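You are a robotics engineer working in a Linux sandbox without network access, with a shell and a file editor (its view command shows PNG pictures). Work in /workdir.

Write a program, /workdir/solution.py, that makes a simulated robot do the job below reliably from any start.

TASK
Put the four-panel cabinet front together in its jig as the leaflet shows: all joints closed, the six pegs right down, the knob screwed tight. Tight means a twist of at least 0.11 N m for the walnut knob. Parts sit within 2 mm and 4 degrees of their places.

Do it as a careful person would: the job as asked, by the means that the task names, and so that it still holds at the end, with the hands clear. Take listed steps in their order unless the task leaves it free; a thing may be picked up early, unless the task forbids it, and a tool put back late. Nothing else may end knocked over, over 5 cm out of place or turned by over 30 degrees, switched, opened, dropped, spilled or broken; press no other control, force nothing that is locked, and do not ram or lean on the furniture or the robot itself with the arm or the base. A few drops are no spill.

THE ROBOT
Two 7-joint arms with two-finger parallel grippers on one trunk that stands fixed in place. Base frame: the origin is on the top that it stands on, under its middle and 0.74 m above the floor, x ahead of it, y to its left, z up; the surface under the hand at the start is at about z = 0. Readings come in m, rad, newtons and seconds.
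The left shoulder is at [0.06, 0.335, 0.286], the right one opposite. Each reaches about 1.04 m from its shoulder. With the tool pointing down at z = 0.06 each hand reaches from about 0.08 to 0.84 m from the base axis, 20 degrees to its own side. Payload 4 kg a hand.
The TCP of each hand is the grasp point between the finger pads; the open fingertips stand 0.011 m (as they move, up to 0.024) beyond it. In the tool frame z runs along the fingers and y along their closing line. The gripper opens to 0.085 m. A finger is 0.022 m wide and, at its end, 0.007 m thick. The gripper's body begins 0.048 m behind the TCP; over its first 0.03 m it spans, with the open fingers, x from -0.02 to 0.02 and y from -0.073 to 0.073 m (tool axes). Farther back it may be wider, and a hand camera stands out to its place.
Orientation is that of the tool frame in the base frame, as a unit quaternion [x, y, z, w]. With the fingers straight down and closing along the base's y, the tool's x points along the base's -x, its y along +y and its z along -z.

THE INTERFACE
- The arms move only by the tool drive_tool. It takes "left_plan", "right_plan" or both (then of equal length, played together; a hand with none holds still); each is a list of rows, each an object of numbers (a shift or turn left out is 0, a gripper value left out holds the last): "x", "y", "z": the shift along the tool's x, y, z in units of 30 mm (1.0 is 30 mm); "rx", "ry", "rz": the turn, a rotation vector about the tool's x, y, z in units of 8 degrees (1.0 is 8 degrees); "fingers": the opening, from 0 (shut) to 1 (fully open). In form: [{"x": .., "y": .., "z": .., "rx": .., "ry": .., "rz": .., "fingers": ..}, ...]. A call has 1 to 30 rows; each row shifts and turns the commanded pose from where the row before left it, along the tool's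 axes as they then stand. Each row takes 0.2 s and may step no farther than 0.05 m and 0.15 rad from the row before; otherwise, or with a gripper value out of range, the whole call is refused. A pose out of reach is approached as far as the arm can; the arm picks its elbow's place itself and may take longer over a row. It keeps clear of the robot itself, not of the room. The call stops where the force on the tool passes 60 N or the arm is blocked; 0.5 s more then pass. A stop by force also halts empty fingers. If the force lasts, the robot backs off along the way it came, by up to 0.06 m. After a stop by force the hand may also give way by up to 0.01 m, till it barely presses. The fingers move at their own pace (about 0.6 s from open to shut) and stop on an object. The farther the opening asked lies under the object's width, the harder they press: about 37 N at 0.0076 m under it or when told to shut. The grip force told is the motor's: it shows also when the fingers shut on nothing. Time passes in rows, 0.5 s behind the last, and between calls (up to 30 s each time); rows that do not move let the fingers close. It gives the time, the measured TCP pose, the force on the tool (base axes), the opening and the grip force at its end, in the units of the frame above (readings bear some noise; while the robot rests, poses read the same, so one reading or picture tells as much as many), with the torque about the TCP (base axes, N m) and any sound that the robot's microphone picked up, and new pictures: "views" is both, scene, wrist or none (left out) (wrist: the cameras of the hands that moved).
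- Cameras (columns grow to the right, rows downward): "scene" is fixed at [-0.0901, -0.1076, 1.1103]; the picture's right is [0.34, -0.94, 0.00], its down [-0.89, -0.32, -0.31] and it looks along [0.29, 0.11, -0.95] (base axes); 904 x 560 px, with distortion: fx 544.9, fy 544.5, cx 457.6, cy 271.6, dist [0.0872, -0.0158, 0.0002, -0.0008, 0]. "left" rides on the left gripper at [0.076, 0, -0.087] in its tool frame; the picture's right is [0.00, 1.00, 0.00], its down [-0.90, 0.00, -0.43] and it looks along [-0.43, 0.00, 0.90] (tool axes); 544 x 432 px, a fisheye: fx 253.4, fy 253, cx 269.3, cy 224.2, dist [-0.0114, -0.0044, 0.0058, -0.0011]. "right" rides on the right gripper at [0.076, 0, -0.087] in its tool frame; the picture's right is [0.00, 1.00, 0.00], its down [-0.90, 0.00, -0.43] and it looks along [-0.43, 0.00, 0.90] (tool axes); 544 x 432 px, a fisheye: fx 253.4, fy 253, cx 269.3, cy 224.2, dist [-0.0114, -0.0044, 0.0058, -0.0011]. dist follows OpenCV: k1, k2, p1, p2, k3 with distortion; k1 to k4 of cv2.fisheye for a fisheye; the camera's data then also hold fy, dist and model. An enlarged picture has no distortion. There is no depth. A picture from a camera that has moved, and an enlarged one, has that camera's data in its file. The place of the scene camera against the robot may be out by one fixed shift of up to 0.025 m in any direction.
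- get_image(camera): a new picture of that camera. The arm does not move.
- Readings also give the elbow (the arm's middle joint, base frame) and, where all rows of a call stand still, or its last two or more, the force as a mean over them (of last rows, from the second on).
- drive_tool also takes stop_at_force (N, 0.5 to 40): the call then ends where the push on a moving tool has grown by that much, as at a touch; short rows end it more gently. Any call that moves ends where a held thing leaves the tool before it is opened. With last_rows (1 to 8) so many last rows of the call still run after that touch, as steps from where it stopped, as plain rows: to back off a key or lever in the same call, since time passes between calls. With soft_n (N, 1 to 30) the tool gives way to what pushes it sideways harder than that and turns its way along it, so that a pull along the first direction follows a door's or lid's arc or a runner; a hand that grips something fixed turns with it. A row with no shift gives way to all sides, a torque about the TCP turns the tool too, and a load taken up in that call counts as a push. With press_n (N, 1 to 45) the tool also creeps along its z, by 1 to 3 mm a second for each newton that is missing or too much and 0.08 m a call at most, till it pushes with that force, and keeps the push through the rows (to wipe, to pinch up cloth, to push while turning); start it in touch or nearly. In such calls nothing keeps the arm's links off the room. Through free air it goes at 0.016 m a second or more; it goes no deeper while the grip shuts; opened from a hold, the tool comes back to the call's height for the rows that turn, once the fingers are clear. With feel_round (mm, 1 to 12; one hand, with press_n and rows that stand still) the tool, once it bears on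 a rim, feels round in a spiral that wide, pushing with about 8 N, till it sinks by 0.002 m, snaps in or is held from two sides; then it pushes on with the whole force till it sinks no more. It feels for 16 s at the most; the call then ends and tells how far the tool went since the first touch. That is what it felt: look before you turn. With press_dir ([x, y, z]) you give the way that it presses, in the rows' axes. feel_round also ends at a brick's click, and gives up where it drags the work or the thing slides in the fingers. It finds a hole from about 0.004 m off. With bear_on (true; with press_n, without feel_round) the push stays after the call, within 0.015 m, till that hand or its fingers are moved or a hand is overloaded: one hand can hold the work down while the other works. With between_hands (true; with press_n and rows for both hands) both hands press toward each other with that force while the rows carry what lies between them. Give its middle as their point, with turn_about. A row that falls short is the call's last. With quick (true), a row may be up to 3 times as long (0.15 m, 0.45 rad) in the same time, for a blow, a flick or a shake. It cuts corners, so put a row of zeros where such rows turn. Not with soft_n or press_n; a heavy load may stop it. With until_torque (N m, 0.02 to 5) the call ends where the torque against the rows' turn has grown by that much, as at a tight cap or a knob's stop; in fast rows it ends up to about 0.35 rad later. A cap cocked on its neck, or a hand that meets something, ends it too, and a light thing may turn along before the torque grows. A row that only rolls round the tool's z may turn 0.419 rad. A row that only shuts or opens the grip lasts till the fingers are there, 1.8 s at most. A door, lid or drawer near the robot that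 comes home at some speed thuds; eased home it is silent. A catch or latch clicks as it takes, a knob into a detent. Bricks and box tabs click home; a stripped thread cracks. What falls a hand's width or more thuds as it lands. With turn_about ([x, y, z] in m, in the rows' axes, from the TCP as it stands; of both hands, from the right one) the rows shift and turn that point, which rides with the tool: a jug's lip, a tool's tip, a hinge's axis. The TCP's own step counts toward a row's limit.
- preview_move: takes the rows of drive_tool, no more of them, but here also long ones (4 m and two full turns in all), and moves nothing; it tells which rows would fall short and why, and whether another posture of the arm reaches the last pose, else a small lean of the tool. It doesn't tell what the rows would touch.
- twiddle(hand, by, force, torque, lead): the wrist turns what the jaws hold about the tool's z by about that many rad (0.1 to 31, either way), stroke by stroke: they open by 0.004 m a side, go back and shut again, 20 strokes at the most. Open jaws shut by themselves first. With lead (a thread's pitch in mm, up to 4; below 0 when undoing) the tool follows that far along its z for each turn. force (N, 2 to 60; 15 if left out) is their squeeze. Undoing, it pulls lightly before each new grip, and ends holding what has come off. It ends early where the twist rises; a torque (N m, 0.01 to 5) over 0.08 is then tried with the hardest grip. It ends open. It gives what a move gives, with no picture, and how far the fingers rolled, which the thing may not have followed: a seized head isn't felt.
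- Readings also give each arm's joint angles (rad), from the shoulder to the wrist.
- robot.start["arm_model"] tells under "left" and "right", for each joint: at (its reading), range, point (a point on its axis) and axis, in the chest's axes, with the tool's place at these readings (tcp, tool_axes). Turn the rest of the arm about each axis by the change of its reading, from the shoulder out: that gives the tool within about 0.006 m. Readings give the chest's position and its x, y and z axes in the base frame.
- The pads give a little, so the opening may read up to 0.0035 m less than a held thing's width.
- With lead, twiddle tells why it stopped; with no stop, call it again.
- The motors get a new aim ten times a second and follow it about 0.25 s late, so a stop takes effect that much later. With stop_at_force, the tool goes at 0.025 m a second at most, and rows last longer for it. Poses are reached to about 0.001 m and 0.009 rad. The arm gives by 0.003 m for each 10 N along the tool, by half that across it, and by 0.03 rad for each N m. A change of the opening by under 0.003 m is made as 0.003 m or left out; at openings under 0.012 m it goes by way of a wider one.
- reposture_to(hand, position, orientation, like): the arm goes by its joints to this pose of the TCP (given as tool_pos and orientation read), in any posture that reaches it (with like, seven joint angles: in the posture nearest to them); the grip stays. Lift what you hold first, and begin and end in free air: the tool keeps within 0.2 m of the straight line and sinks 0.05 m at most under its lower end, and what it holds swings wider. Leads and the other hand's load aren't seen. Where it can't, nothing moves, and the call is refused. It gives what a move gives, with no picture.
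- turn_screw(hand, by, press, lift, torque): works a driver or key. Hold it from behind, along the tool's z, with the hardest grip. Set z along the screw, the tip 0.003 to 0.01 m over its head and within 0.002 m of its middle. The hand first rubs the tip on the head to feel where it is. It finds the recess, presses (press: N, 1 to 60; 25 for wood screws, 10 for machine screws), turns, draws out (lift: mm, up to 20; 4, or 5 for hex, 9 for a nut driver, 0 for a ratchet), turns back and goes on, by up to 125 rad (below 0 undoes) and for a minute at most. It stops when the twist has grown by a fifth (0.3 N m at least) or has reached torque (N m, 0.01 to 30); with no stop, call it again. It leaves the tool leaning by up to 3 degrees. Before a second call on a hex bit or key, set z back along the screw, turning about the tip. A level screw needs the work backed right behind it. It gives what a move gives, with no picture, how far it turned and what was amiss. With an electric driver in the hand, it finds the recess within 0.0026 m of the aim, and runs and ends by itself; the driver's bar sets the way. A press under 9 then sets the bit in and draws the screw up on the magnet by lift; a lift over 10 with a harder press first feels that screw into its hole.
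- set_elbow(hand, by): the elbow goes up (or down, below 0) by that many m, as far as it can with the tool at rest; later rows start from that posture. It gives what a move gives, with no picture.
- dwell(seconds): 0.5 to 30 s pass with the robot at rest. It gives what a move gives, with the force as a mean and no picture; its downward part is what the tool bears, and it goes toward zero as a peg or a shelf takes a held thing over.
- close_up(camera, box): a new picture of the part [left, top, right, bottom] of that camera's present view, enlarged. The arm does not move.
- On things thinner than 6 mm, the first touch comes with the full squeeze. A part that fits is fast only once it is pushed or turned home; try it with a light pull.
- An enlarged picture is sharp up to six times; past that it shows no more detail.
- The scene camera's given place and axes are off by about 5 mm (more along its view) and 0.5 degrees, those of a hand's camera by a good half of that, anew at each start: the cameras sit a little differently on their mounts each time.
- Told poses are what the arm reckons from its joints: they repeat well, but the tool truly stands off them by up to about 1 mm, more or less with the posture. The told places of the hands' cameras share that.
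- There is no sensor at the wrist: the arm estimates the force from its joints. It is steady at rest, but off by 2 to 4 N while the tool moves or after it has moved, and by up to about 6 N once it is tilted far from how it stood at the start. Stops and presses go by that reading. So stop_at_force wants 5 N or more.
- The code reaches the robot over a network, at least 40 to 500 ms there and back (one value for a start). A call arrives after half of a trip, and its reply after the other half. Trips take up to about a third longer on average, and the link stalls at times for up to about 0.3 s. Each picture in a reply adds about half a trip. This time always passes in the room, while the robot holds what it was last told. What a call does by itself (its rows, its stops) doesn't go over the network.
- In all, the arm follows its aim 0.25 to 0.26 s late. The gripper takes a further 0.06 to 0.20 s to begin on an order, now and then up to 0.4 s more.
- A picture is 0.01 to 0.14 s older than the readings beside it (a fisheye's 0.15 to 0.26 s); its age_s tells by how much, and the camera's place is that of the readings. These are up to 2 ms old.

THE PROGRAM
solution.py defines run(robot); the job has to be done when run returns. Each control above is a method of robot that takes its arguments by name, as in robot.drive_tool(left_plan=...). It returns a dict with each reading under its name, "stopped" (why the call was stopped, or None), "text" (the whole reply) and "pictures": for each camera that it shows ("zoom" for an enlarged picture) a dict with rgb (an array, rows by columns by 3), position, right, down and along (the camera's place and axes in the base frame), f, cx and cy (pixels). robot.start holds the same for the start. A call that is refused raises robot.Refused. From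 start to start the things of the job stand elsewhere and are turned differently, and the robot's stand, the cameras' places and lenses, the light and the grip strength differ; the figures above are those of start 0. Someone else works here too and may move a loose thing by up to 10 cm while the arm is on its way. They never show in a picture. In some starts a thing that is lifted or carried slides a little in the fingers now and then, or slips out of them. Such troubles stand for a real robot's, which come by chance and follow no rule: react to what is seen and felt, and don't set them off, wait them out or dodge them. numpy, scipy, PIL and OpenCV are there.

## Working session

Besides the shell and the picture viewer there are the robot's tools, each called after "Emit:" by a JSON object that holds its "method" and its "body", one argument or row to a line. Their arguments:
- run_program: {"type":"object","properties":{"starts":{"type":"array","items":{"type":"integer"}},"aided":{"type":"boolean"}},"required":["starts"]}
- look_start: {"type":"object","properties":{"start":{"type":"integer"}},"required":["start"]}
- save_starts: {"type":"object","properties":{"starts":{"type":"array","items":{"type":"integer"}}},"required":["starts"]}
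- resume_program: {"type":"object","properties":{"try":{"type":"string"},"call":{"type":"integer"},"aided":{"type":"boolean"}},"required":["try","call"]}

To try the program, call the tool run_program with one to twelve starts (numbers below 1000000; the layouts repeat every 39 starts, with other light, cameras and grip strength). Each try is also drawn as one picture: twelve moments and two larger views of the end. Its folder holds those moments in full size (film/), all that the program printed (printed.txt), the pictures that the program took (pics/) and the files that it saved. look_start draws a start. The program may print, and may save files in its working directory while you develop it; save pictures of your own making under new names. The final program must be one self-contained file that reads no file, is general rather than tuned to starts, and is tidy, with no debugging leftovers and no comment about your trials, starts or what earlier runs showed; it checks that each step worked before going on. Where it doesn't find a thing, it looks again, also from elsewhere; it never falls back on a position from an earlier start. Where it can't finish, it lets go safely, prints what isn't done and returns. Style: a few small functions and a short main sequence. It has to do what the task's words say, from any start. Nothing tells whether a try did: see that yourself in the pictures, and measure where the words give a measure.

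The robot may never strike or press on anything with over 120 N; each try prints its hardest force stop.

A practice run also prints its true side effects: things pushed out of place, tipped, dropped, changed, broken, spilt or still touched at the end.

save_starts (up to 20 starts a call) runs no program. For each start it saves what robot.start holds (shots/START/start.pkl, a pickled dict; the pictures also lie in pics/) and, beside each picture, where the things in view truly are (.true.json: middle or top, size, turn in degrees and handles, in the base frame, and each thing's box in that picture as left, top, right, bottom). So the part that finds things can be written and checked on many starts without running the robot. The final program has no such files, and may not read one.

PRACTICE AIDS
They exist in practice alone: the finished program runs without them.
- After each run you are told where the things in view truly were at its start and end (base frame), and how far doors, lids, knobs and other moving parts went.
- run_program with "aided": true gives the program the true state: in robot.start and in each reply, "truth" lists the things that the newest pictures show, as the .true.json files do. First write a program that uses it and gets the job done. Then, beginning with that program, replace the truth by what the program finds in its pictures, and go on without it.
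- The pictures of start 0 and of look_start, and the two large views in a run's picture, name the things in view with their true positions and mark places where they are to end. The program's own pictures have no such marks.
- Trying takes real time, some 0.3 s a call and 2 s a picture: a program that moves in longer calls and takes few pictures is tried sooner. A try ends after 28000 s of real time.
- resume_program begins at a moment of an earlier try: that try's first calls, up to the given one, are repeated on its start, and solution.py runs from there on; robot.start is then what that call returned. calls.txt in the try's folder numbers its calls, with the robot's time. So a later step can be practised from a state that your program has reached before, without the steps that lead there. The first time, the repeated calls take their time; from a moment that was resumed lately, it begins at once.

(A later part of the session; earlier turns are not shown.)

```bash
cd /workdir; ls; cat solution.py; ls runs tmp
```

```text
pics
runs
shots
solution.py
start0
tmp
import numpy as np, cv2
from scipy.spatial.transform import Rotation as R
from scipy.optimize import least_squares

def rows_to(r, hand, pos, rot, n=None):
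    p0=np.array(r[hand+'_tool_pos']); R0=R.from_quat(r[hand+'_orientation'])
    d=np.array(pos)-p0; rv=(R0.inv()*rot).as_rotvec()
    n=n or int(max(1,np.ceil(np.linalg.norm(d)/0.04),np.ceil(np.linalg.norm(rv)/0.14)))
    rows=[]
    for i in range(n):
        Ri=R0*R.from_rotvec(rv*i/n)
        s=Ri.inv().apply(d/n)/0.03; t=np.degrees(rv/n)/8
        rows.append(dict(x=s[0],y=s[1],z=s[2],rx=t[0],ry=t[1],rz=t[2]))
    return rows
DOWN=R.from_quat([0,1,0,0])
def fk(robot,hand,q):
    m=robot.start['arm_model'][hand]
    Rm=np.eye(3);t=np.zeros(3)
    for a,p,d in zip(m['axis'],m['point'],np.array(q)-m['at']):
        a=np.array(a)/np.linalg.norm(a); Rj=cv2.Rodrigues(a*d)[0]
        t=t+Rm@(p-Rj@p); Rm=Rm@Rj
    return Rm@m['tcp']+t+robot.start['chest position'], Rm@np.array(m['tool_axes']).T
def ik(robot,hand,pos,rot):
    best=None
    s=1 if hand=='left' else -1
    for j7 in(-2,0,2):
        az=np.arctan2(pos[1]-s*.33,pos[0]-.06)
        q0=np.array([-s*az,0.5,0,1.5,0,1.2,j7])
        def res(q):
            p,M=fk(robot,hand,q)
            return np.r_[(p-pos)*10,R.from_matrix(M.T@rot.as_matrix()).as_rotvec()*3,0.05*q[2]]
        rg=np.array(robot.start['arm_model'][hand]['range'])
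        o=least_squares(res,np.clip(q0,rg[:,0]+.05,rg[:,1]-.05),bounds=(rg[:,0]+.02,rg[:,1]-.02))
        if best is None or o.cost<best.cost: best=o
    return best.x,best.cost
def go(robot,hand,pos,rot):
    q,c=ik(robot,hand,np.array(pos),rot)
    try:
        r=robot.reposture_to(hand=hand,position=list(map(float,pos)),orientation=rot.as_quat().tolist(),like=q.tolist())
    except robot.Refused as e:
        print('refused',pos,q.round(2),c,e); return None
    print(hand,np.round(pos,3),q.round(2),round(c,5),r[hand+'_joint angles'],r[hand+'_tool_pos'],r['clock'],r['stopped'])
    return r
def yaw(a): return R.from_euler('z',a,degrees=True)*DOWN
def proj(pic,P):
    v=np.array([pic['right'],pic['down'],pic['along']])@(np.array(P)-pic['position'])
    th=np.arctan2(np.hypot(*v[:2]),v[2]);k=pic['dist'];td=th*(1+k[0]*th**2+k[1]*th**4+k[2]*th**6+k[3]*th**8)
    u=v[:2]/np.hypot(*v[:2])*td
    return np.array([pic['cx']+pic['f']*u[0],pic['cy']+pic['fy']*u[1]])
def look(robot,hand,P,a,h,half,tilt=0,back=0.0):
    rot=yaw(a)*R.from_euler('y',tilt,degrees=True)
    # point the camera ray that is 15 degrees off the tool axis at P
    d=rot.apply([-np.sin(np.radians(back)),0,np.cos(np.radians(back))])
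    pos=np.array(P)-d*h-rot.apply([0.076,0,-0.087])
    r=go(robot,hand,pos,rot)
    if r is None: return
    r=robot.dwell(seconds=0.5)
    zoom(robot,hand,r,P,half)

LOG=[]
def zoom(robot,hand,r,P,half,tag=''):
    T=R.from_quat(r[hand+'_orientation']).as_matrix()
    pic=dict(robot.start['pictures'][hand],position=r[hand+'_tool_pos']+T@[.0755,0,-.0873],right=T@[0,1,0],down=T@[-.9027,0,-.4303],along=T@[-.4303,0,.9027])
    u=proj(pic,P); w=half/np.linalg.norm(pic['position']-P)*253
    z=robot.close_up(camera=hand,box=[int(max(0,u[0]-w)),int(max(0,u[1]-w*.8)),int(min(544,u[0]+w)),int(min(432,u[1]+w*.8))])
    LOG.append(dict(hand=hand,tag=tag,P=P,pic=z['pictures']['zoom'],r={k:v for k,v in r.items() if k.startswith(hand)}))
    import pickle; pickle.dump(LOG,open('log.pkl','wb'))

def mv(robot,hand,r,pos,rot,**k):
    r=robot.drive_tool(**{hand+'_plan':rows_to(r,hand,pos,rot)},**k)
    e=(np.array(r[hand+'_tool_pos'])-pos)*1000; a=(R.from_quat(r[hand+'_orientation'])*rot.inv()).as_rotvec()*1000
    print('mv',np.round(pos,4),'err',e.round(1),a.round(0),r[hand+'_joint angles'],r[hand+'_force'],round(r['clock'],1),r['stopped'])
    return r
def lk(robot,hand,r,P,a,h,half,tilt=0,back=0.0):
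    rot=yaw(a)*R.from_euler('y',tilt,degrees=True)
    d=rot.apply([-np.sin(np.radians(back)),0,np.cos(np.radians(back))])
    pos=np.array(P)-d*h-rot.apply([0.076,0,-0.087])
    r=mv(robot,hand,r,pos,rot); r=robot.dwell(seconds=.5); zoom(robot,hand,r,np.array(P),half); return r
def run(robot):
    r=robot.start; h='right'
    r=lk(robot,h,r,[0.409,-0.178,0.02],0,.18,.055,back=10,tilt=10)
    for d in(-.04,.04): zoom(robot,h,r,np.array([0.409,-0.178+d,0.02]),.02)
    r=lk(robot,h,r,[0.346,-0.189,0.014],0,.18,.055,back=10,tilt=10)
    r=lk(robot,h,r,[0.465,-0.262,0.05],0,.18,.03,back=10,tilt=10)
    r=lk(robot,h,r,[0.465,-0.262,0.03],0,.22,.11,back=10,tilt=10)
    r=lk(robot,h,r,[0.465,-0.262,0.03],0,.2,.04,back=20,tilt=-35)
    zoom(robot,h,r,np.array([0.409,-0.178,0.01]),.06)
    r=lk(robot,h,r,[0.4,-0.1,0.1],-60,.2,.04,back=20,tilt=0)
    r=lk(robot,h,r,[0.409,-0.14,0.01],-90,.2,.025,back=20,tilt=-45)
    zoom(robot,h,r,np.array([0.346,-0.15,0.01]),.04)
    r=lk(robot,h,r,[0.33,-0.39,0.015],-90,.22,.03,back=20,tilt=-45)
    r=lk(robot,h,r,[0.33,-0.39,0.015],-90,.2,.03,back=20,tilt=0)
    r=mv(robot,h,r,np.array([.3,.05,.12]),yaw(-90))
    for f in(1,.75,.5,.25,0):
        r=robot.drive_tool(right_plan=[dict(fingers=f)]); print(f,r['right_width'],r['clock'])
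        zoom(robot,h,r,np.array(r['right_tool_pos']),.06)
        p=np.array([.3,.05,.045]); r=mv(robot,h,r,p,yaw(-90))
        r=robot.drive_tool(right_plan=[dict(z=.1)]*10,stop_at_force=6); print('touch',r['right_tool_pos'],r['right_force'],r['stopped'],r['clock'])
        r=robot.dwell(seconds=.5); print('   ',r['right_tool_pos'],r['right_force'])
        r=mv(robot,h,r,np.array([.3,.05,.06]),yaw(-90))
    for dx in(.2,.2,.2,.5,.5,-.2,-.2,-.2,-.5,-.5,1,-1):
        r=robot.drive_tool(right_plan=[dict(x=dx/30)]); print(dx,r['right_tool_pos'],r['right_orientation'],r['right_force'])
    for i in range(3):
        r=robot.drive_tool(right_plan=[dict(x=0)]); print(0,r['right_tool_pos'],r['right_orientation'],r['right_force'])
    print(r['text'])
runs:
003_start0
004_start0
005_start0
006_start0

tmp:
a.jpg
b.jpg
ba.py
ba2.py
cal0.pkl
cal1.pkl
iktest.py
lay.png
m0.jpg
m1.jpg
m2.jpg
m3.jpg
m4.jpg
mont.py
o1.py
o2.py
o3.py
truth.py
```

View /workdir/start0/pics/000_scene.png

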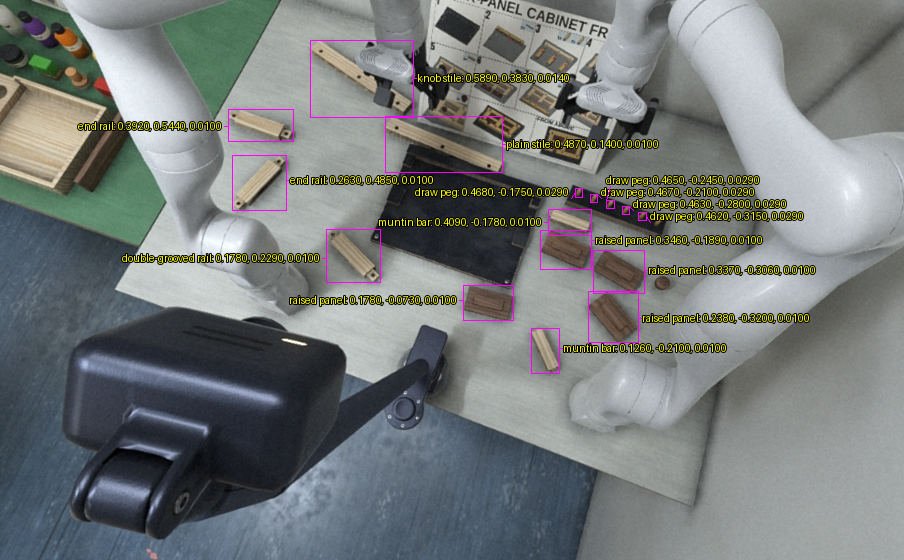

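```bash
cd /workdir; ls runs/004_start0/pics runs/005_start0/pics runs/006_start0/pics | head -120; cat tmp/truth.py; cat tmp/ba2.py; cat tmp/iktest.py; python3 -c "
import pickle,numpy as np
s=pickle.load(open('shots/0/start.pkl','rb'))
print(s.keys())
print(s['arm_model'])
print({k:v for k,v in s['pictures']['left'].items() if k!='rgb'})
"
```

```text
runs/004_start0/pics:
000_left.json
000_left.png
000_right.json
000_right.png
000_scene.json
000_scene.png
004_right.json
004_right.png
005_zoom.json
005_zoom.png
008_right.json
008_right.png
009_zoom.json
009_zoom.png
012_right.json
012_right.png
013_zoom.json
013_zoom.png
016_right.json
016_right.png
017_zoom.json
017_zoom.png
019_right.json
019_right.png
020_zoom.json
020_zoom.png
023_right.json
023_right.png
024_zoom.json
024_zoom.png
027_right.json
027_right.png
028_zoom.json
028_zoom.png
030_right.json
030_right.png
032_zoom.json
032_zoom.png
036_left.json
036_left.png
037_zoom.json
037_zoom.png
039_left.json
039_left.png
040_zoom.json
040_zoom.png
043_left.json
043_left.png
044_zoom.json
044_zoom.png
047_left.json
047_left.png
048_zoom.json
048_zoom.png
051_left.json
051_left.png
052_zoom.json
052_zoom.png
054_left.json
054_left.png
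055_zoom.json
055_zoom.png
058_left.json
058_left.png
059_zoom.json
059_zoom.png

runs/005_start0/pics:
000_left.json
000_left.png
000_right.json
000_right.png
000_scene.json
000_scene.png
005_zoom.json
005_zoom.png
009_zoom.json
009_zoom.png
013_zoom.json
013_zoom.png
017_zoom.json
017_zoom.png
022_zoom.json
022_zoom.png
026_zoom.json
026_zoom.png
030_zoom.json
030_zoom.png
033_zoom.json
033_zoom.png
037_zoom.json
037_zoom.png
041_zoom.json
041_zoom.png
045_zoom.json
045_zoom.png
049_zoom.json
049_zoom.png
055_zoom.json
055_zoom.png
059_zoom.json
059_zoom.png
062_zoom.json
062_zoom.png
066_zoom.json
066_zoom.png
070_zoom.json
070_zoom.png
073_zoom.json
073_zoom.png
077_zoom.json
077_zoom.png
080_zoom.json
080_zoom.png
084_zoom.json
084_zoom.png
087_zoom.json
087_zoom.png
091_zoom.json
import json
def truth(s):
    t={}
    for c in ('scene','left','right'):
        for th in json.load(open(f'/workdir/shots/{s}/pics/000_{c}.true.json'))['things']:
            t[(th['name'],tuple(th['centre']))]=th
    return list(t.values())
import pickle,numpy as np,cv2
from scipy.spatial.transform import Rotation as R
from scipy.optimize import least_squares
np.set_printoptions(precision=3,suppress=True,linewidth=170)
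L=pickle.load(open('runs/005_start0/log.pkl','rb'))
a=np.radians(25.47);MM=np.array([[0,1,0],[-np.cos(a),0,-np.sin(a)],[-np.sin(a),0,np.cos(a)]])
for e in L:
    h=e['hand'];T=R.from_quat(e['r'][h+'_orientation']).as_matrix()
    e['pic']['position']=e['r'][h+'_tool_pos']+T@[.0762,0,-.087];e['pic']['right'],e['pic']['down'],e['pic']['along']=MM@T.T
def axes(p): return np.array([p['right'],p['down'],p['along']])
def proj(p,P,c=np.zeros(6)):
    v=(np.atleast_2d(P)-p['position'])@axes(p).T
    v=(v-c[:3])@R.from_rotvec(c[3:]).as_matrix()
    return v[:,:2]/v[:,2:]*p['f']+[p['cx'],p['cy']]
def ortho(p,c,centre,yaw,half,res,z):
    xs=np.arange(-half[0],half[0]+1e-9,res);ys=np.arange(-half[1],half[1]+1e-9,res)
    X,Y=np.meshgrid(xs,ys);ca,sa=np.cos(yaw),np.sin(yaw)
    P=np.c_[(centre[0]+ca*X-sa*Y).ravel(),(centre[1]+sa*X+ca*Y).ravel(),np.full(X.size,z)]
    u=proj(p,P,c).astype(np.float32).reshape(*X.shape,2)
    return cv2.remap(p['rgb'],u[...,0],u[...,1],cv2.INTER_CUBIC)
def unproj(p,u,z,c=np.zeros(6)):
    u=np.atleast_2d(u);d=np.c_[(u-[p['cx'],p['cy']])/p['f'],np.ones(len(u))]@R.from_rotvec(c[3:]).as_matrix().T@axes(p)
    o=p['position']+c[:3]@axes(p); return o+d*((z-o[2])/d[:,2:])
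if __name__=='__main__':
    S0=unproj(L[0]['pic'],np.array([[41,98],[243,99],[58,195],[224,195]])*2,0.012); print(S0)
    obs=[]
    for i,e in enumerate(L[:24]):
        for k,s in enumerate(S0):
            o=ortho(e['pic'],np.zeros(6),s,0,(.022,.022),.00025,.012).astype(np.float32).mean(2)
            yy,xx=np.mgrid[-24:25,-24:25]*.25;r=np.hypot(xx,yy)
            T=cv2.GaussianBlur(((r<3.6)&(r>1.6)).astype(np.float32),(0,0),2)
            m=cv2.matchTemplate(o,T,cv2.TM_CCOEFF_NORMED);_,v,_,(x,y)=cv2.minMaxLoc(m)
            if v<.6 or not(0<x<m.shape[1]-1 and 0<y<m.shape[0]-1): continue
            dx=(m[y,x+1]-m[y,x-1])/2/(2*m[y,x]-m[y,x+1]-m[y,x-1]);dy=(m[y+1,x]-m[y-1,x])/2/(2*m[y,x]-m[y+1,x]-m[y-1,x])
            P=s+[(x+dx-64)*.00025,(y+dy-64)*.00025,0]
            obs.append((i,k,proj(e['pic'],P)[0]))
    print(len(obs))
    out={}
    for hand in('right','left'):
        ob=[o for o in obs if L[o[0]]['hand']==hand]
        def res(x):
            S=x[6:].reshape(4,3)
            return np.concatenate([(proj(L[i]['pic'],S[k],x[:6])[0]-u)*np.linalg.norm(S[k]-L[i]['pic']['position'])/L[i]['pic']['f']*1000 for i,k,u in ob])
        o=least_squares(res,np.r_[np.zeros(6),S0.ravel()],loss='soft_l1',f_scale=.3)
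        S=o.x[6:].reshape(4,3);print(hand,o.x[:3]*1000,np.degrees(o.x[3:6]),'rms',o.fun.std());print(S*1000)
        print([round(np.linalg.norm(S[a]-S[b])*1000,2) for a,b in((0,1),(2,3),(0,2),(1,3))])
        r=o.fun.reshape(-1,2)
        if 0: print(i,r[[a[0]==i for a in ob]].round(2).ravel())
        out[hand]=(o.x[:6],S)
    pickle.dump(out,open('tmp/cal1.pkl','wb'))
import pickle,numpy as np,cv2,re,ast
from scipy.spatial.transform import Rotation as R
np.set_printoptions(precision=3,suppress=True,linewidth=170)
st=pickle.load(open('shots/0/start.pkl','rb'));m=st['arm_model']['right']
def fk(q):
    Rm=np.eye(3);t=np.zeros(3);A=[];P=[]
    for a,p,d in zip(m['axis'],m['point'],np.array(q)-m['at']):
        a=np.array(a)/np.linalg.norm(a);A.append(Rm@a);P.append(Rm@p+t); Rj=cv2.Rodrigues(a*d)[0]
        t=t+Rm@(p-Rj@p); Rm=Rm@Rj
    tcp=Rm@m['tcp']+t;A=np.array(A)
    return tcp, Rm@np.array(m['tool_axes']).T, np.vstack([np.cross(A,tcp-np.array(P)).T,A.T])
Q=[st['right_joint angles']]
for l in open('runs/006_start0/printed.txt'):
    if l.startswith('mv'): Q.append(ast.literal_eval(re.findall(r'\[[^\]]*\]',l)[3]))
Q=np.array(Q)
for a,b in zip(Q[:12],Q[1:13]):
    p0,M0,_=fk(a);p1,M1,_=fk(b);rv=R.from_matrix(M1@M0.T).as_rotvec();q=a.copy()
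    for s in np.linspace(0,1,40):
        for it in range(2):
            p,M,J=fk(q);e=np.r_[p0+(p1-p0)*s-p,R.from_matrix(R.from_rotvec(rv*s).as_matrix()@M0@M.T).as_rotvec()]
            q+=np.linalg.pinv(J)@e
    print(b,q-b)
dict_keys(['stopped', 'text', 'clock', 'left_tool_pos', 'left_orientation', 'left_force', 'left_ft_torque', 'left_width', 'left_grasp_force', 'left_joint angles', 'left_elbow', 'right_tool_pos', 'right_orientation', 'right_force', 'right_ft_torque', 'right_width', 'right_grasp_force', 'right_joint angles', 'right_elbow', 'chest position', 'chest axes', 'pictures', 'arm_model'])
{'left': {'at': [-0.08412, 0.31364, -0.62989, 1.69437, 0.1967, 1.19764, 2.54609], 'range': [[-3.05433, 3.05433], [-2.19911, 2.19911], [-3.05433, 3.05433], [0.03491, 2.53073], [-3.05433, 3.05433], [-2.04204, 2.04204], [-3.05433, 3.05433]], 'point': [[0.06, 0.33, -0.1283], [0.0595, 0.3354, 0.0], [0.1237, 0.3472, 0.2001], [0.1853, 0.3472, 0.4014], [0.3429, 0.233, 0.3266], [0.4245, 0.1776, 0.2879], [0.4244, 0.1775, 0.1205]], 'axis': [[0.0, 0.0, -1.0], [-0.084, 0.9965, 0.0], [0.3075, 0.0259, 0.9512], [0.4904, 0.8523, -0.1817], [0.7713, -0.5216, -0.3647], [0.5602, 0.8283, 0.0002], [0.0, 0.0003, -1.0]], 'slides': [False, False, False, False, False, False, False], 'tcp': [0.4244, 0.1776, -0.0216], 'tool_axes': [[-1.0, -0.0009, 0.0], [-0.0009, 1.0, 0.0003], [0.0, 0.0003, -1.0]]}, 'right': {'at': [-0.04433, 0.32917, -0.67858, 1.49592, 0.20455, 1.39085, 2.49634], 'range': [[-3.05433, 3.05433], [-2.19911, 2.19911], [-3.05433, 3.05433], [0.03491, 2.53073], [-3.05433, 3.05433], [-2.04204, 2.04204], [-3.05433, 3.05433]], 'point': [[0.06, -0.33, -0.1283], [0.0598, -0.3354, 0.0], [0.1274, -0.3448, 0.1991], [0.1918, -0.3426, 0.3995], [0.352, -0.2142, 0.3632], [0.4352, -0.1514, 0.3442], [0.4346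, -0.1509, 0.1767]], 'axis': [[0.0, 0.0, 1.0], [0.0443, 0.999, 0.0], [-0.323, 0.0143, -0.9463], [-0.5589, 0.804, 0.2029], [-0.7858, -0.5917, 0.1801], [-0.6011, 0.7992, 0.0032], [0.0028, -0.0019, 1.0]], 'slides': [False, False, False, False, False, False, False], 'tcp': [0.4342, -0.1506, 0.0347], 'tool_axes': [[-1.0, 0.0004, 0.0028], [0.0004, 1.0, 0.0019], [-0.0028, 0.0019, -1.0]]}}
{'position': array([0.3498, 0.1777, 0.3517]), 'right': array([-6.0e-04,  1.0e+00, -1.3e-03]), 'down': array([0.9027, 0.001 , 0.4303]), 'along': array([ 4.303e-01, -8.000e-04, -9.027e-01]), 'f': 253.4, 'cx': 269.3, 'cy': 224.2, 'fy': 253.0, 'dist': array([-0.0114, -0.0044,  0.0058, -0.0011]), 'model': 'fisheye', 'age_s': 0.236}
```

View /workdir/tmp/lay.png

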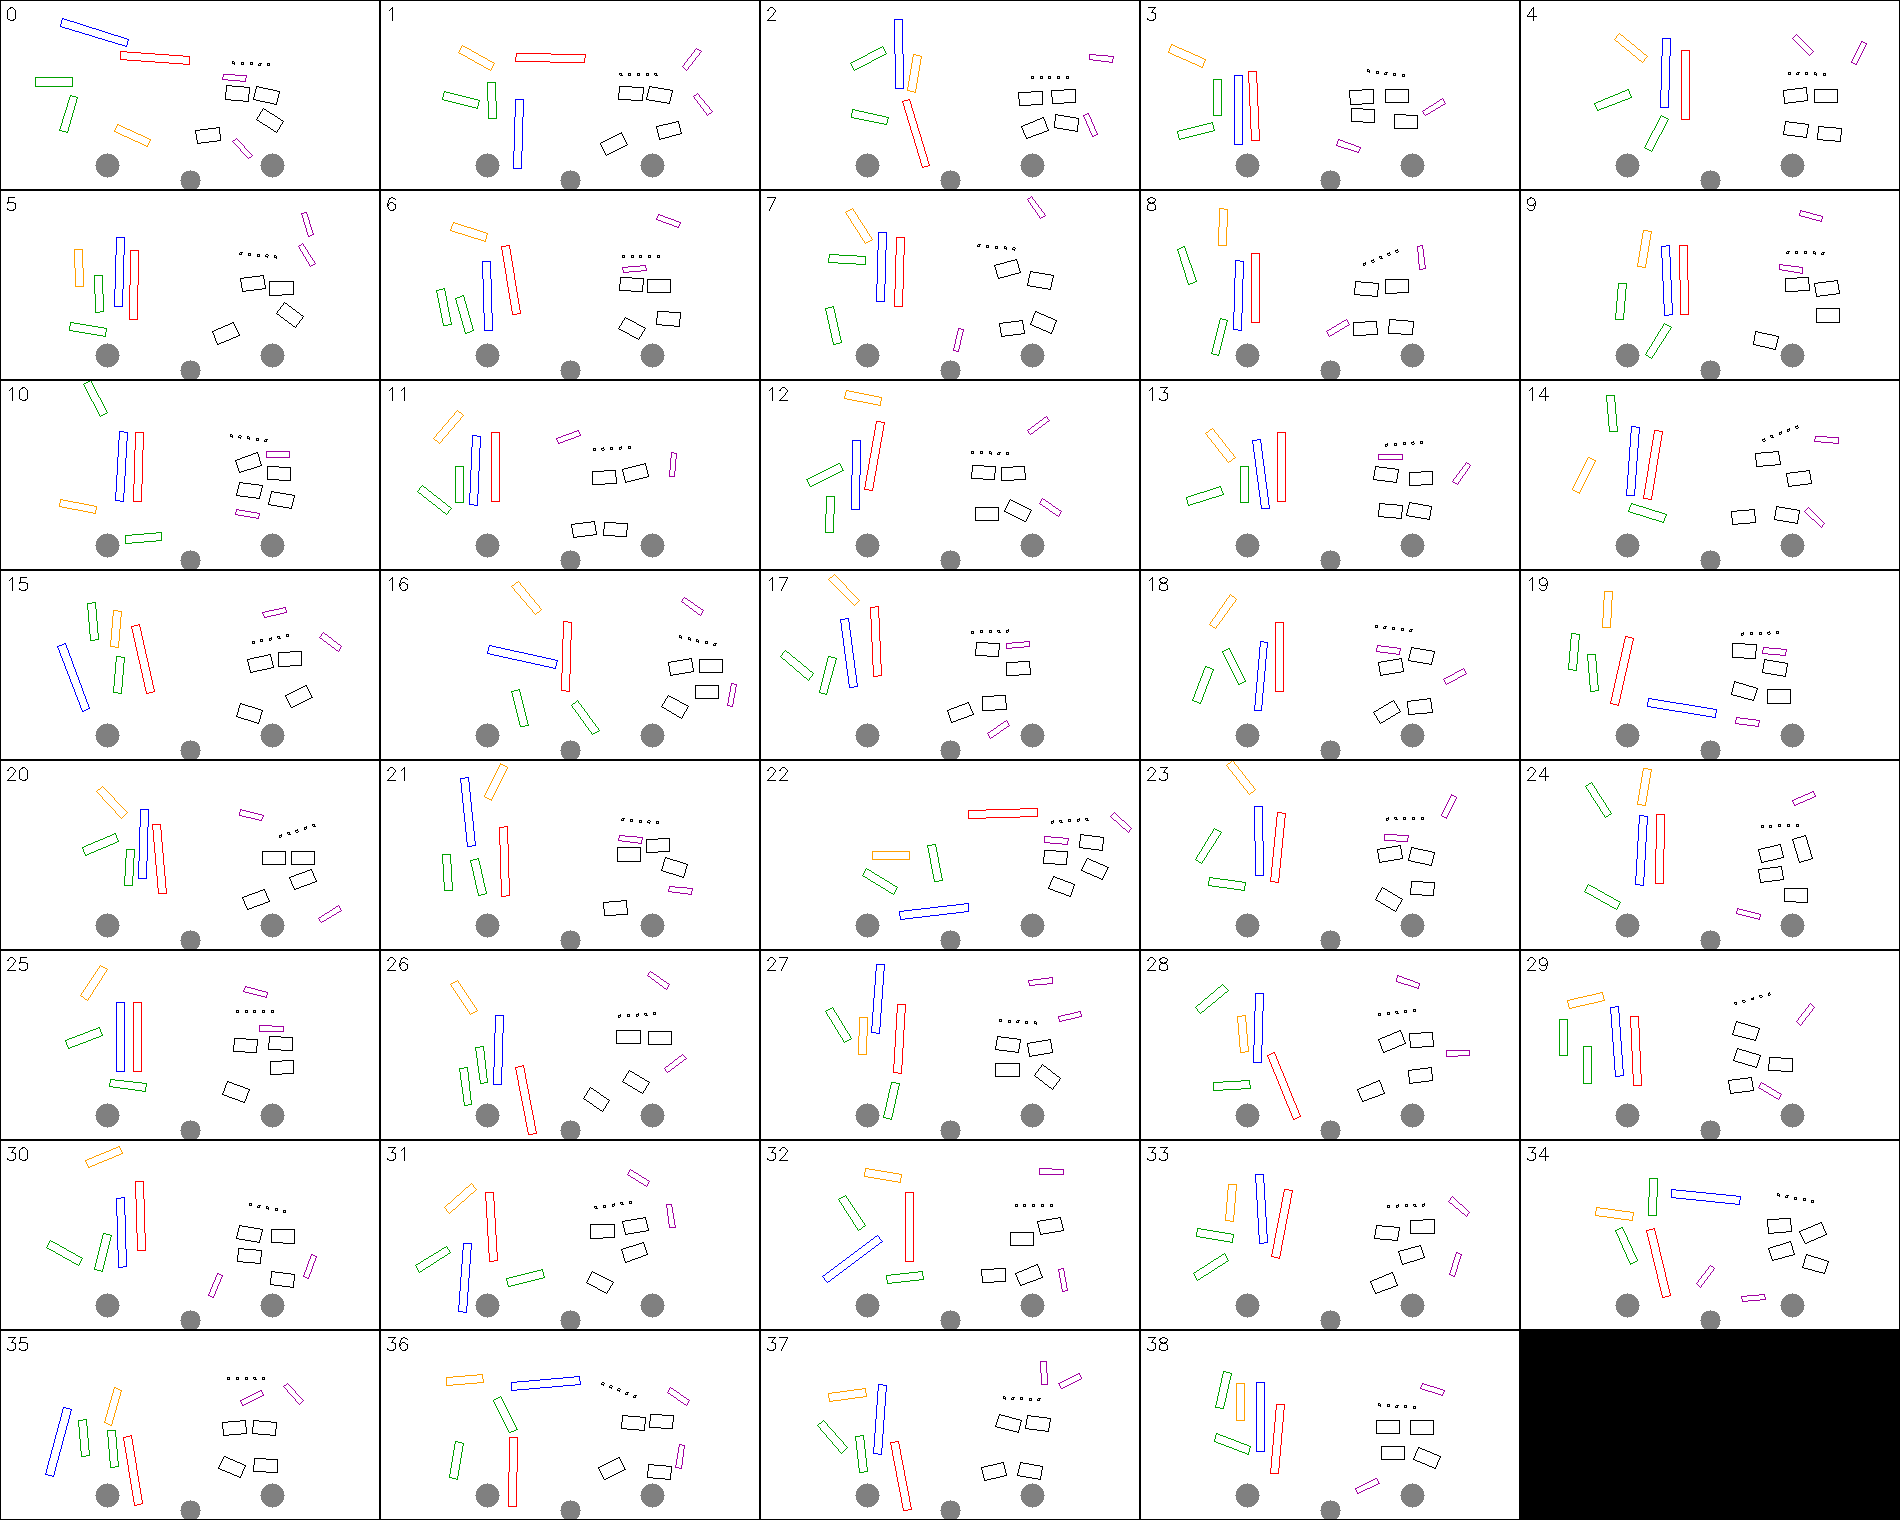

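```bash
cd /workdir; cat tmp/mont.py; python3 tmp/mont.py tmp/a.jpg 4 480 $(ls runs/004_start0/pics/*zoom.png | head -16); python3 tmp/mont.py tmp/b.jpg 4 480 $(ls runs/006_start0/pics/*zoom.png | head -16)
```

```text
import sys,cv2,numpy as np
def mont(files,out,cols=3,size=None):
    ims=[cv2.imread(f) if isinstance(f,str) else f for f in files]
    if size: ims=[cv2.resize(i,(size,int(i.shape[0]*size/i.shape[1])),interpolation=cv2.INTER_AREA) for i in ims]
    h=max(i.shape[0] for i in ims);w=max(i.shape[1] for i in ims)
    rows=-(-len(ims)//cols); M=np.zeros((rows*h,cols*w,3),np.uint8)
    for k,(i,f) in enumerate(zip(ims,files)):
        y,x=k//cols*h,k%cols*w; M[y:y+i.shape[0],x:x+i.shape[1]]=i
        if isinstance(f,str): cv2.putText(M,f.split('/')[-1][:-4],(x+4,y+16),0,.5,(0,255,255),1)
    cv2.imwrite(out,M)
if __name__=='__main__': mont(sys.argv[4:],sys.argv[1],int(sys.argv[2]),int(sys.argv[3]) or None)
```

View /workdir/tmp/a.jpg

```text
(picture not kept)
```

View /workdir/tmp/b.jpg

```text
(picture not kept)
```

```bash
cd /workdir; df -h . | tail -1; grep -n "mv" runs/006_start0/printed.txt | head -16; cat runs/006_start0/calls.txt | head -20; python3 - <<'E'
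import pickle,numpy as np
for s in range(0,39,3):
    st=pickle.load(open(f'shots/{s}/start.pkl','rb'))
    print(s,st['left_tool_pos'],st['right_tool_pos'],st['left_orientation'],st['right_joint angles'],st['chest position'],np.round(st['chest axes'],3).ravel()[[1,2,5]])
E
```

```text
/dev/vda        252G  1.7G   80G   2% /
1:mv [ 0.4687 -0.178   0.1011] err [ 0.4  0.1 -0.7] [-2. -2.  0.] [-0.035, 0.74, -0.571, 1.648, 0.353, 1.033, 2.491] [-0.9, -0.9, 0.2] 2.0 None
2:mv [ 0.4057 -0.189   0.0951] err [-0.2 -0.3  0.7] [ 4. -2. -2.] [-0.073, 0.646, -0.599, 1.88, 0.344, 0.895, 2.443] [-1.0, -0.6, 0.0] 6.2 None
3:mv [ 0.5247 -0.262   0.1311] err [-0.1  0.1 -0.5] [-4.  6.  4.] [-0.19, 0.759, -0.562, 1.475, 0.358, 1.199, 2.707] [-0.5, -1.7, -1.8] 9.8 None
4:mv [ 0.5247 -0.262   0.1511] err [-0.1  0.1 -0. ] [2. 2. 2.] [-0.201, 0.731, -0.576, 1.456, 0.342, 1.239, 2.717] [0.9, -1.2, -1.9] 12.7 None
5:mv [ 0.4133 -0.262   0.117 ] err [113.    6.   43.6] [ -8. 769.  10.] [-0.445, 1.009, -1.278, 1.44, 0.85, 1.506, 2.314] [1.8, -1.1, -0.4] 17.2 stopped in row 1 (right hand): the arm was blocked; the commanded pose is now the measured one
6:mv [ 0.4038 -0.1066  0.2009] err [-1.1 -0.5 -0.4] [-2. -3. -0.] [-0.141, 0.599, -1.101, 1.77, 0.588, 1.145, 0.946] [0.4, -1.6, 0.0] 22.1 None
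7:mv [ 0.409  -0.074   0.0867] err [-1.7 -8.8 31.5] [208.  59. 132.] [0.532, 0.89, -0.644, 1.489, 0.761, 1.522, 0.323] [-0.6, -0.5, -0.3] 26.0 None
8:mv [ 0.33   -0.3059  0.1002] err [ 1.1 -0.2 -1.1] [ 5. -2.  4.] [0.34, 0.756, -0.545, 2.128, 0.874, 1.271, 0.01] [-0.4, -1.5, -0.4] 31.3 None
9:mv [ 0.33   -0.3976  0.1159] err [0.4 1.5 1.3] [-4. -1. -0.] [-1.004, 0.447, -0.99, 2.292, 0.613, 0.686, 1.138] [0.1, 0.6, 0.1] 35.5 None
10:mv [0.3  0.05 0.12] err [ 0.6  0.2 -0.5] [ 1.  1. -3.] [0.511, 0.695, -0.77, 1.752, 0.583, 0.937, 0.044] [0.1, -1.6, -0.3] 40.9 None
12:mv [0.3   0.05  0.045] err [-0.6  0.4  0.6] [-1.  4. -3.] [0.571, 0.817, -0.681, 1.812, 0.71, 0.777, -0.063] [0.0, -1.1, 1.8] 43.9 None
15:mv [0.3  0.05 0.06] err [ 1.  -0.9  0. ] [ 1. -1.  3.] [0.559, 0.787, -0.695, 1.813, 0.688, 0.798, -0.037] [-1.4, -0.5, 0.3] 49.1 None
17:mv [0.3   0.05  0.045] err [-0.8 -0.2  0. ] [ 1.  1. -3.] [0.578, 0.812, -0.67, 1.82, 0.709, 0.764, -0.061] [-0.4, -0.3, 0.0] 53.0 None
20:mv [0.3  0.05 0.06] err [-0.3 -0.5 -0.4] [ 1. -1. -3.] [0.565, 0.785, -0.688, 1.812, 0.681, 0.794, -0.037] [0.3, 0.2, -2.1] 57.9 None
22:mv [0.3   0.05  0.045] err [ 0.   0.4 -0.5] [0. 0. 7.] [0.579, 0.812, -0.665, 1.817, 0.703, 0.764, -0.047] [0.1, -1.2, 0.6] 60.9 None
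25:mv [0.3  0.05 0.06] err [-0.6  0.1  0.1] [-7. -4. -1.] [0.578, 0.784, -0.679, 1.806, 0.674, 0.803, -0.035] [-1.2, 1.6, -0.5] 65.6 None
1 2.0 s drive_tool
2 3.3 s dwell
3 3.7 s close_up
4 4.2 s close_up
5 4.8 s close_up
6 6.2 s drive_tool
7 7.5 s dwell
8 8.0 s close_up
9 9.8 s drive_tool
10 11.2 s dwell
11 11.5 s close_up
12 12.7 s drive_tool
13 14.1 s dwell
14 14.5 s close_up
15 17.2 s drive_tool
16 18.6 s dwell
17 18.9 s close_up
18 19.5 s close_up
19 22.1 s drive_tool
20 23.4 s dwell
0 [0.4243, 0.1776, 0.2641] [0.4343, -0.1507, 0.3203] [0.0, 1.0, 0.0, 0.0] [-0.044, 0.33, -0.679, 1.496, 0.204, 1.391, 2.496] [-0.0, 0.0002, 0.2858] [0. 0. 0.]
3 [0.5004, 0.2117, 0.3005] [0.4354, -0.1474, 0.273] [0.001, 1.0, -0.001, 0.001] [-0.009, 0.361, -0.639, 1.606, 0.225, 1.25, 2.471] [-0.0, 0.0, 0.2857] [0. 0. 0.]
6 [0.4497, 0.0976, 0.304] [0.406, -0.218, 0.279] [0.0, 1.0, 0.0, 0.0] [-0.581, 0.391, -1.218, 1.744, 0.386, 1.278, 2.412] [-0.0, -0.0, 0.2858] [-0.  0.  0.]
9 [0.4537, 0.0735, 0.354] [0.4755, -0.4083, 0.2541] [0.001, 1.0, 0.0, 0.0] [0.492, 0.429, 0.99, 1.672, -0.38, 1.246, -2.564] [0.0001, -0.0002, 0.2856] [-0.  0.  0.]
12 [0.484, 0.2471, 0.2459] [0.4324, -0.1568, 0.2822] [0.0, 1.0, -0.001, 0.001] [-0.07, 0.349, -0.696, 1.604, 0.234, 1.274, 2.477] [-0.0001, -0.0, 0.2858] [-0.  0.  0.]
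15 [0.4519, 0.0866, 0.2825] [0.5009, -0.4096, 0.2665] [0.0, 1.0, 0.0, 0.0] [0.461, 0.482, 0.988, 1.562, -0.412, 1.319, -2.564] [0.0003, 0.0002, 0.2858] [-0.  0.  0.]
18 [0.4519, 0.0842, 0.2638] [0.5184, -0.3638, 0.2859] [-0.003, 1.0, -0.001, 0.0] [0.579, 0.52, 1.065, 1.478, -0.456, 1.41, -2.642] [-0.0002, 0.0001, 0.2859] [-0.  0.  0.]
21 [0.4465, 0.1098, 0.2849] [0.374, -0.2675, 0.3491] [0.0, 1.0, 0.0, 0.001] [2.079, -0.529, 1.274, 1.728, 0.503, 1.581, 2.299] [0.0001, 0.0, 0.2857] [0. 0. 0.]
24 [0.4281, 0.1673, 0.3168] [0.5391, -0.2459, 0.2447] [0.001, 1.0, 0.0, 0.0] [-0.403, 0.693, -1.054, 1.422, 0.6, 1.37, 2.473] [-0.0, 0.0, 0.2856] [-0.  0.  0.]
27 [0.4481, 0.1034, 0.2916] [0.4471, -0.3102, 0.3287] [0.0, 1.0, 0.0, 0.0] [-0.848, 0.604, -1.534, 1.552, 0.604, 1.564, 2.457] [0.0, 0.0, 0.2857] [-0.  0.  0.]
30 [0.5157, 0.1725, 0.2496] [0.4762, -0.262, 0.3241] [0.0, 1.0, 0.0, 0.0] [-0.611, 0.579, -1.328, 1.457, 0.56, 1.534, 2.447] [0.0001, 0.0, 0.2857] [-0.  0.  0.]
33 [0.4499, 0.0969, 0.309] [0.4153, -0.3512, 0.3348] [-0.001, 1.0, 0.0, 0.0] [1.965, -0.557, 1.428, 1.679, 0.553, 1.55, 2.569] [0.0, -0.0, 0.2857] [0. 0. 0.]
36 [0.4375, 0.1412, 0.3484] [0.5099, -0.3955, 0.2807] [0.0, 1.0, -0.001, 0.0] [0.525, 0.517, 1.079, 1.508, -0.457, 1.391, -2.56] [0.0, -0.0001, 0.2858] [-0.  0.  0.]
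```

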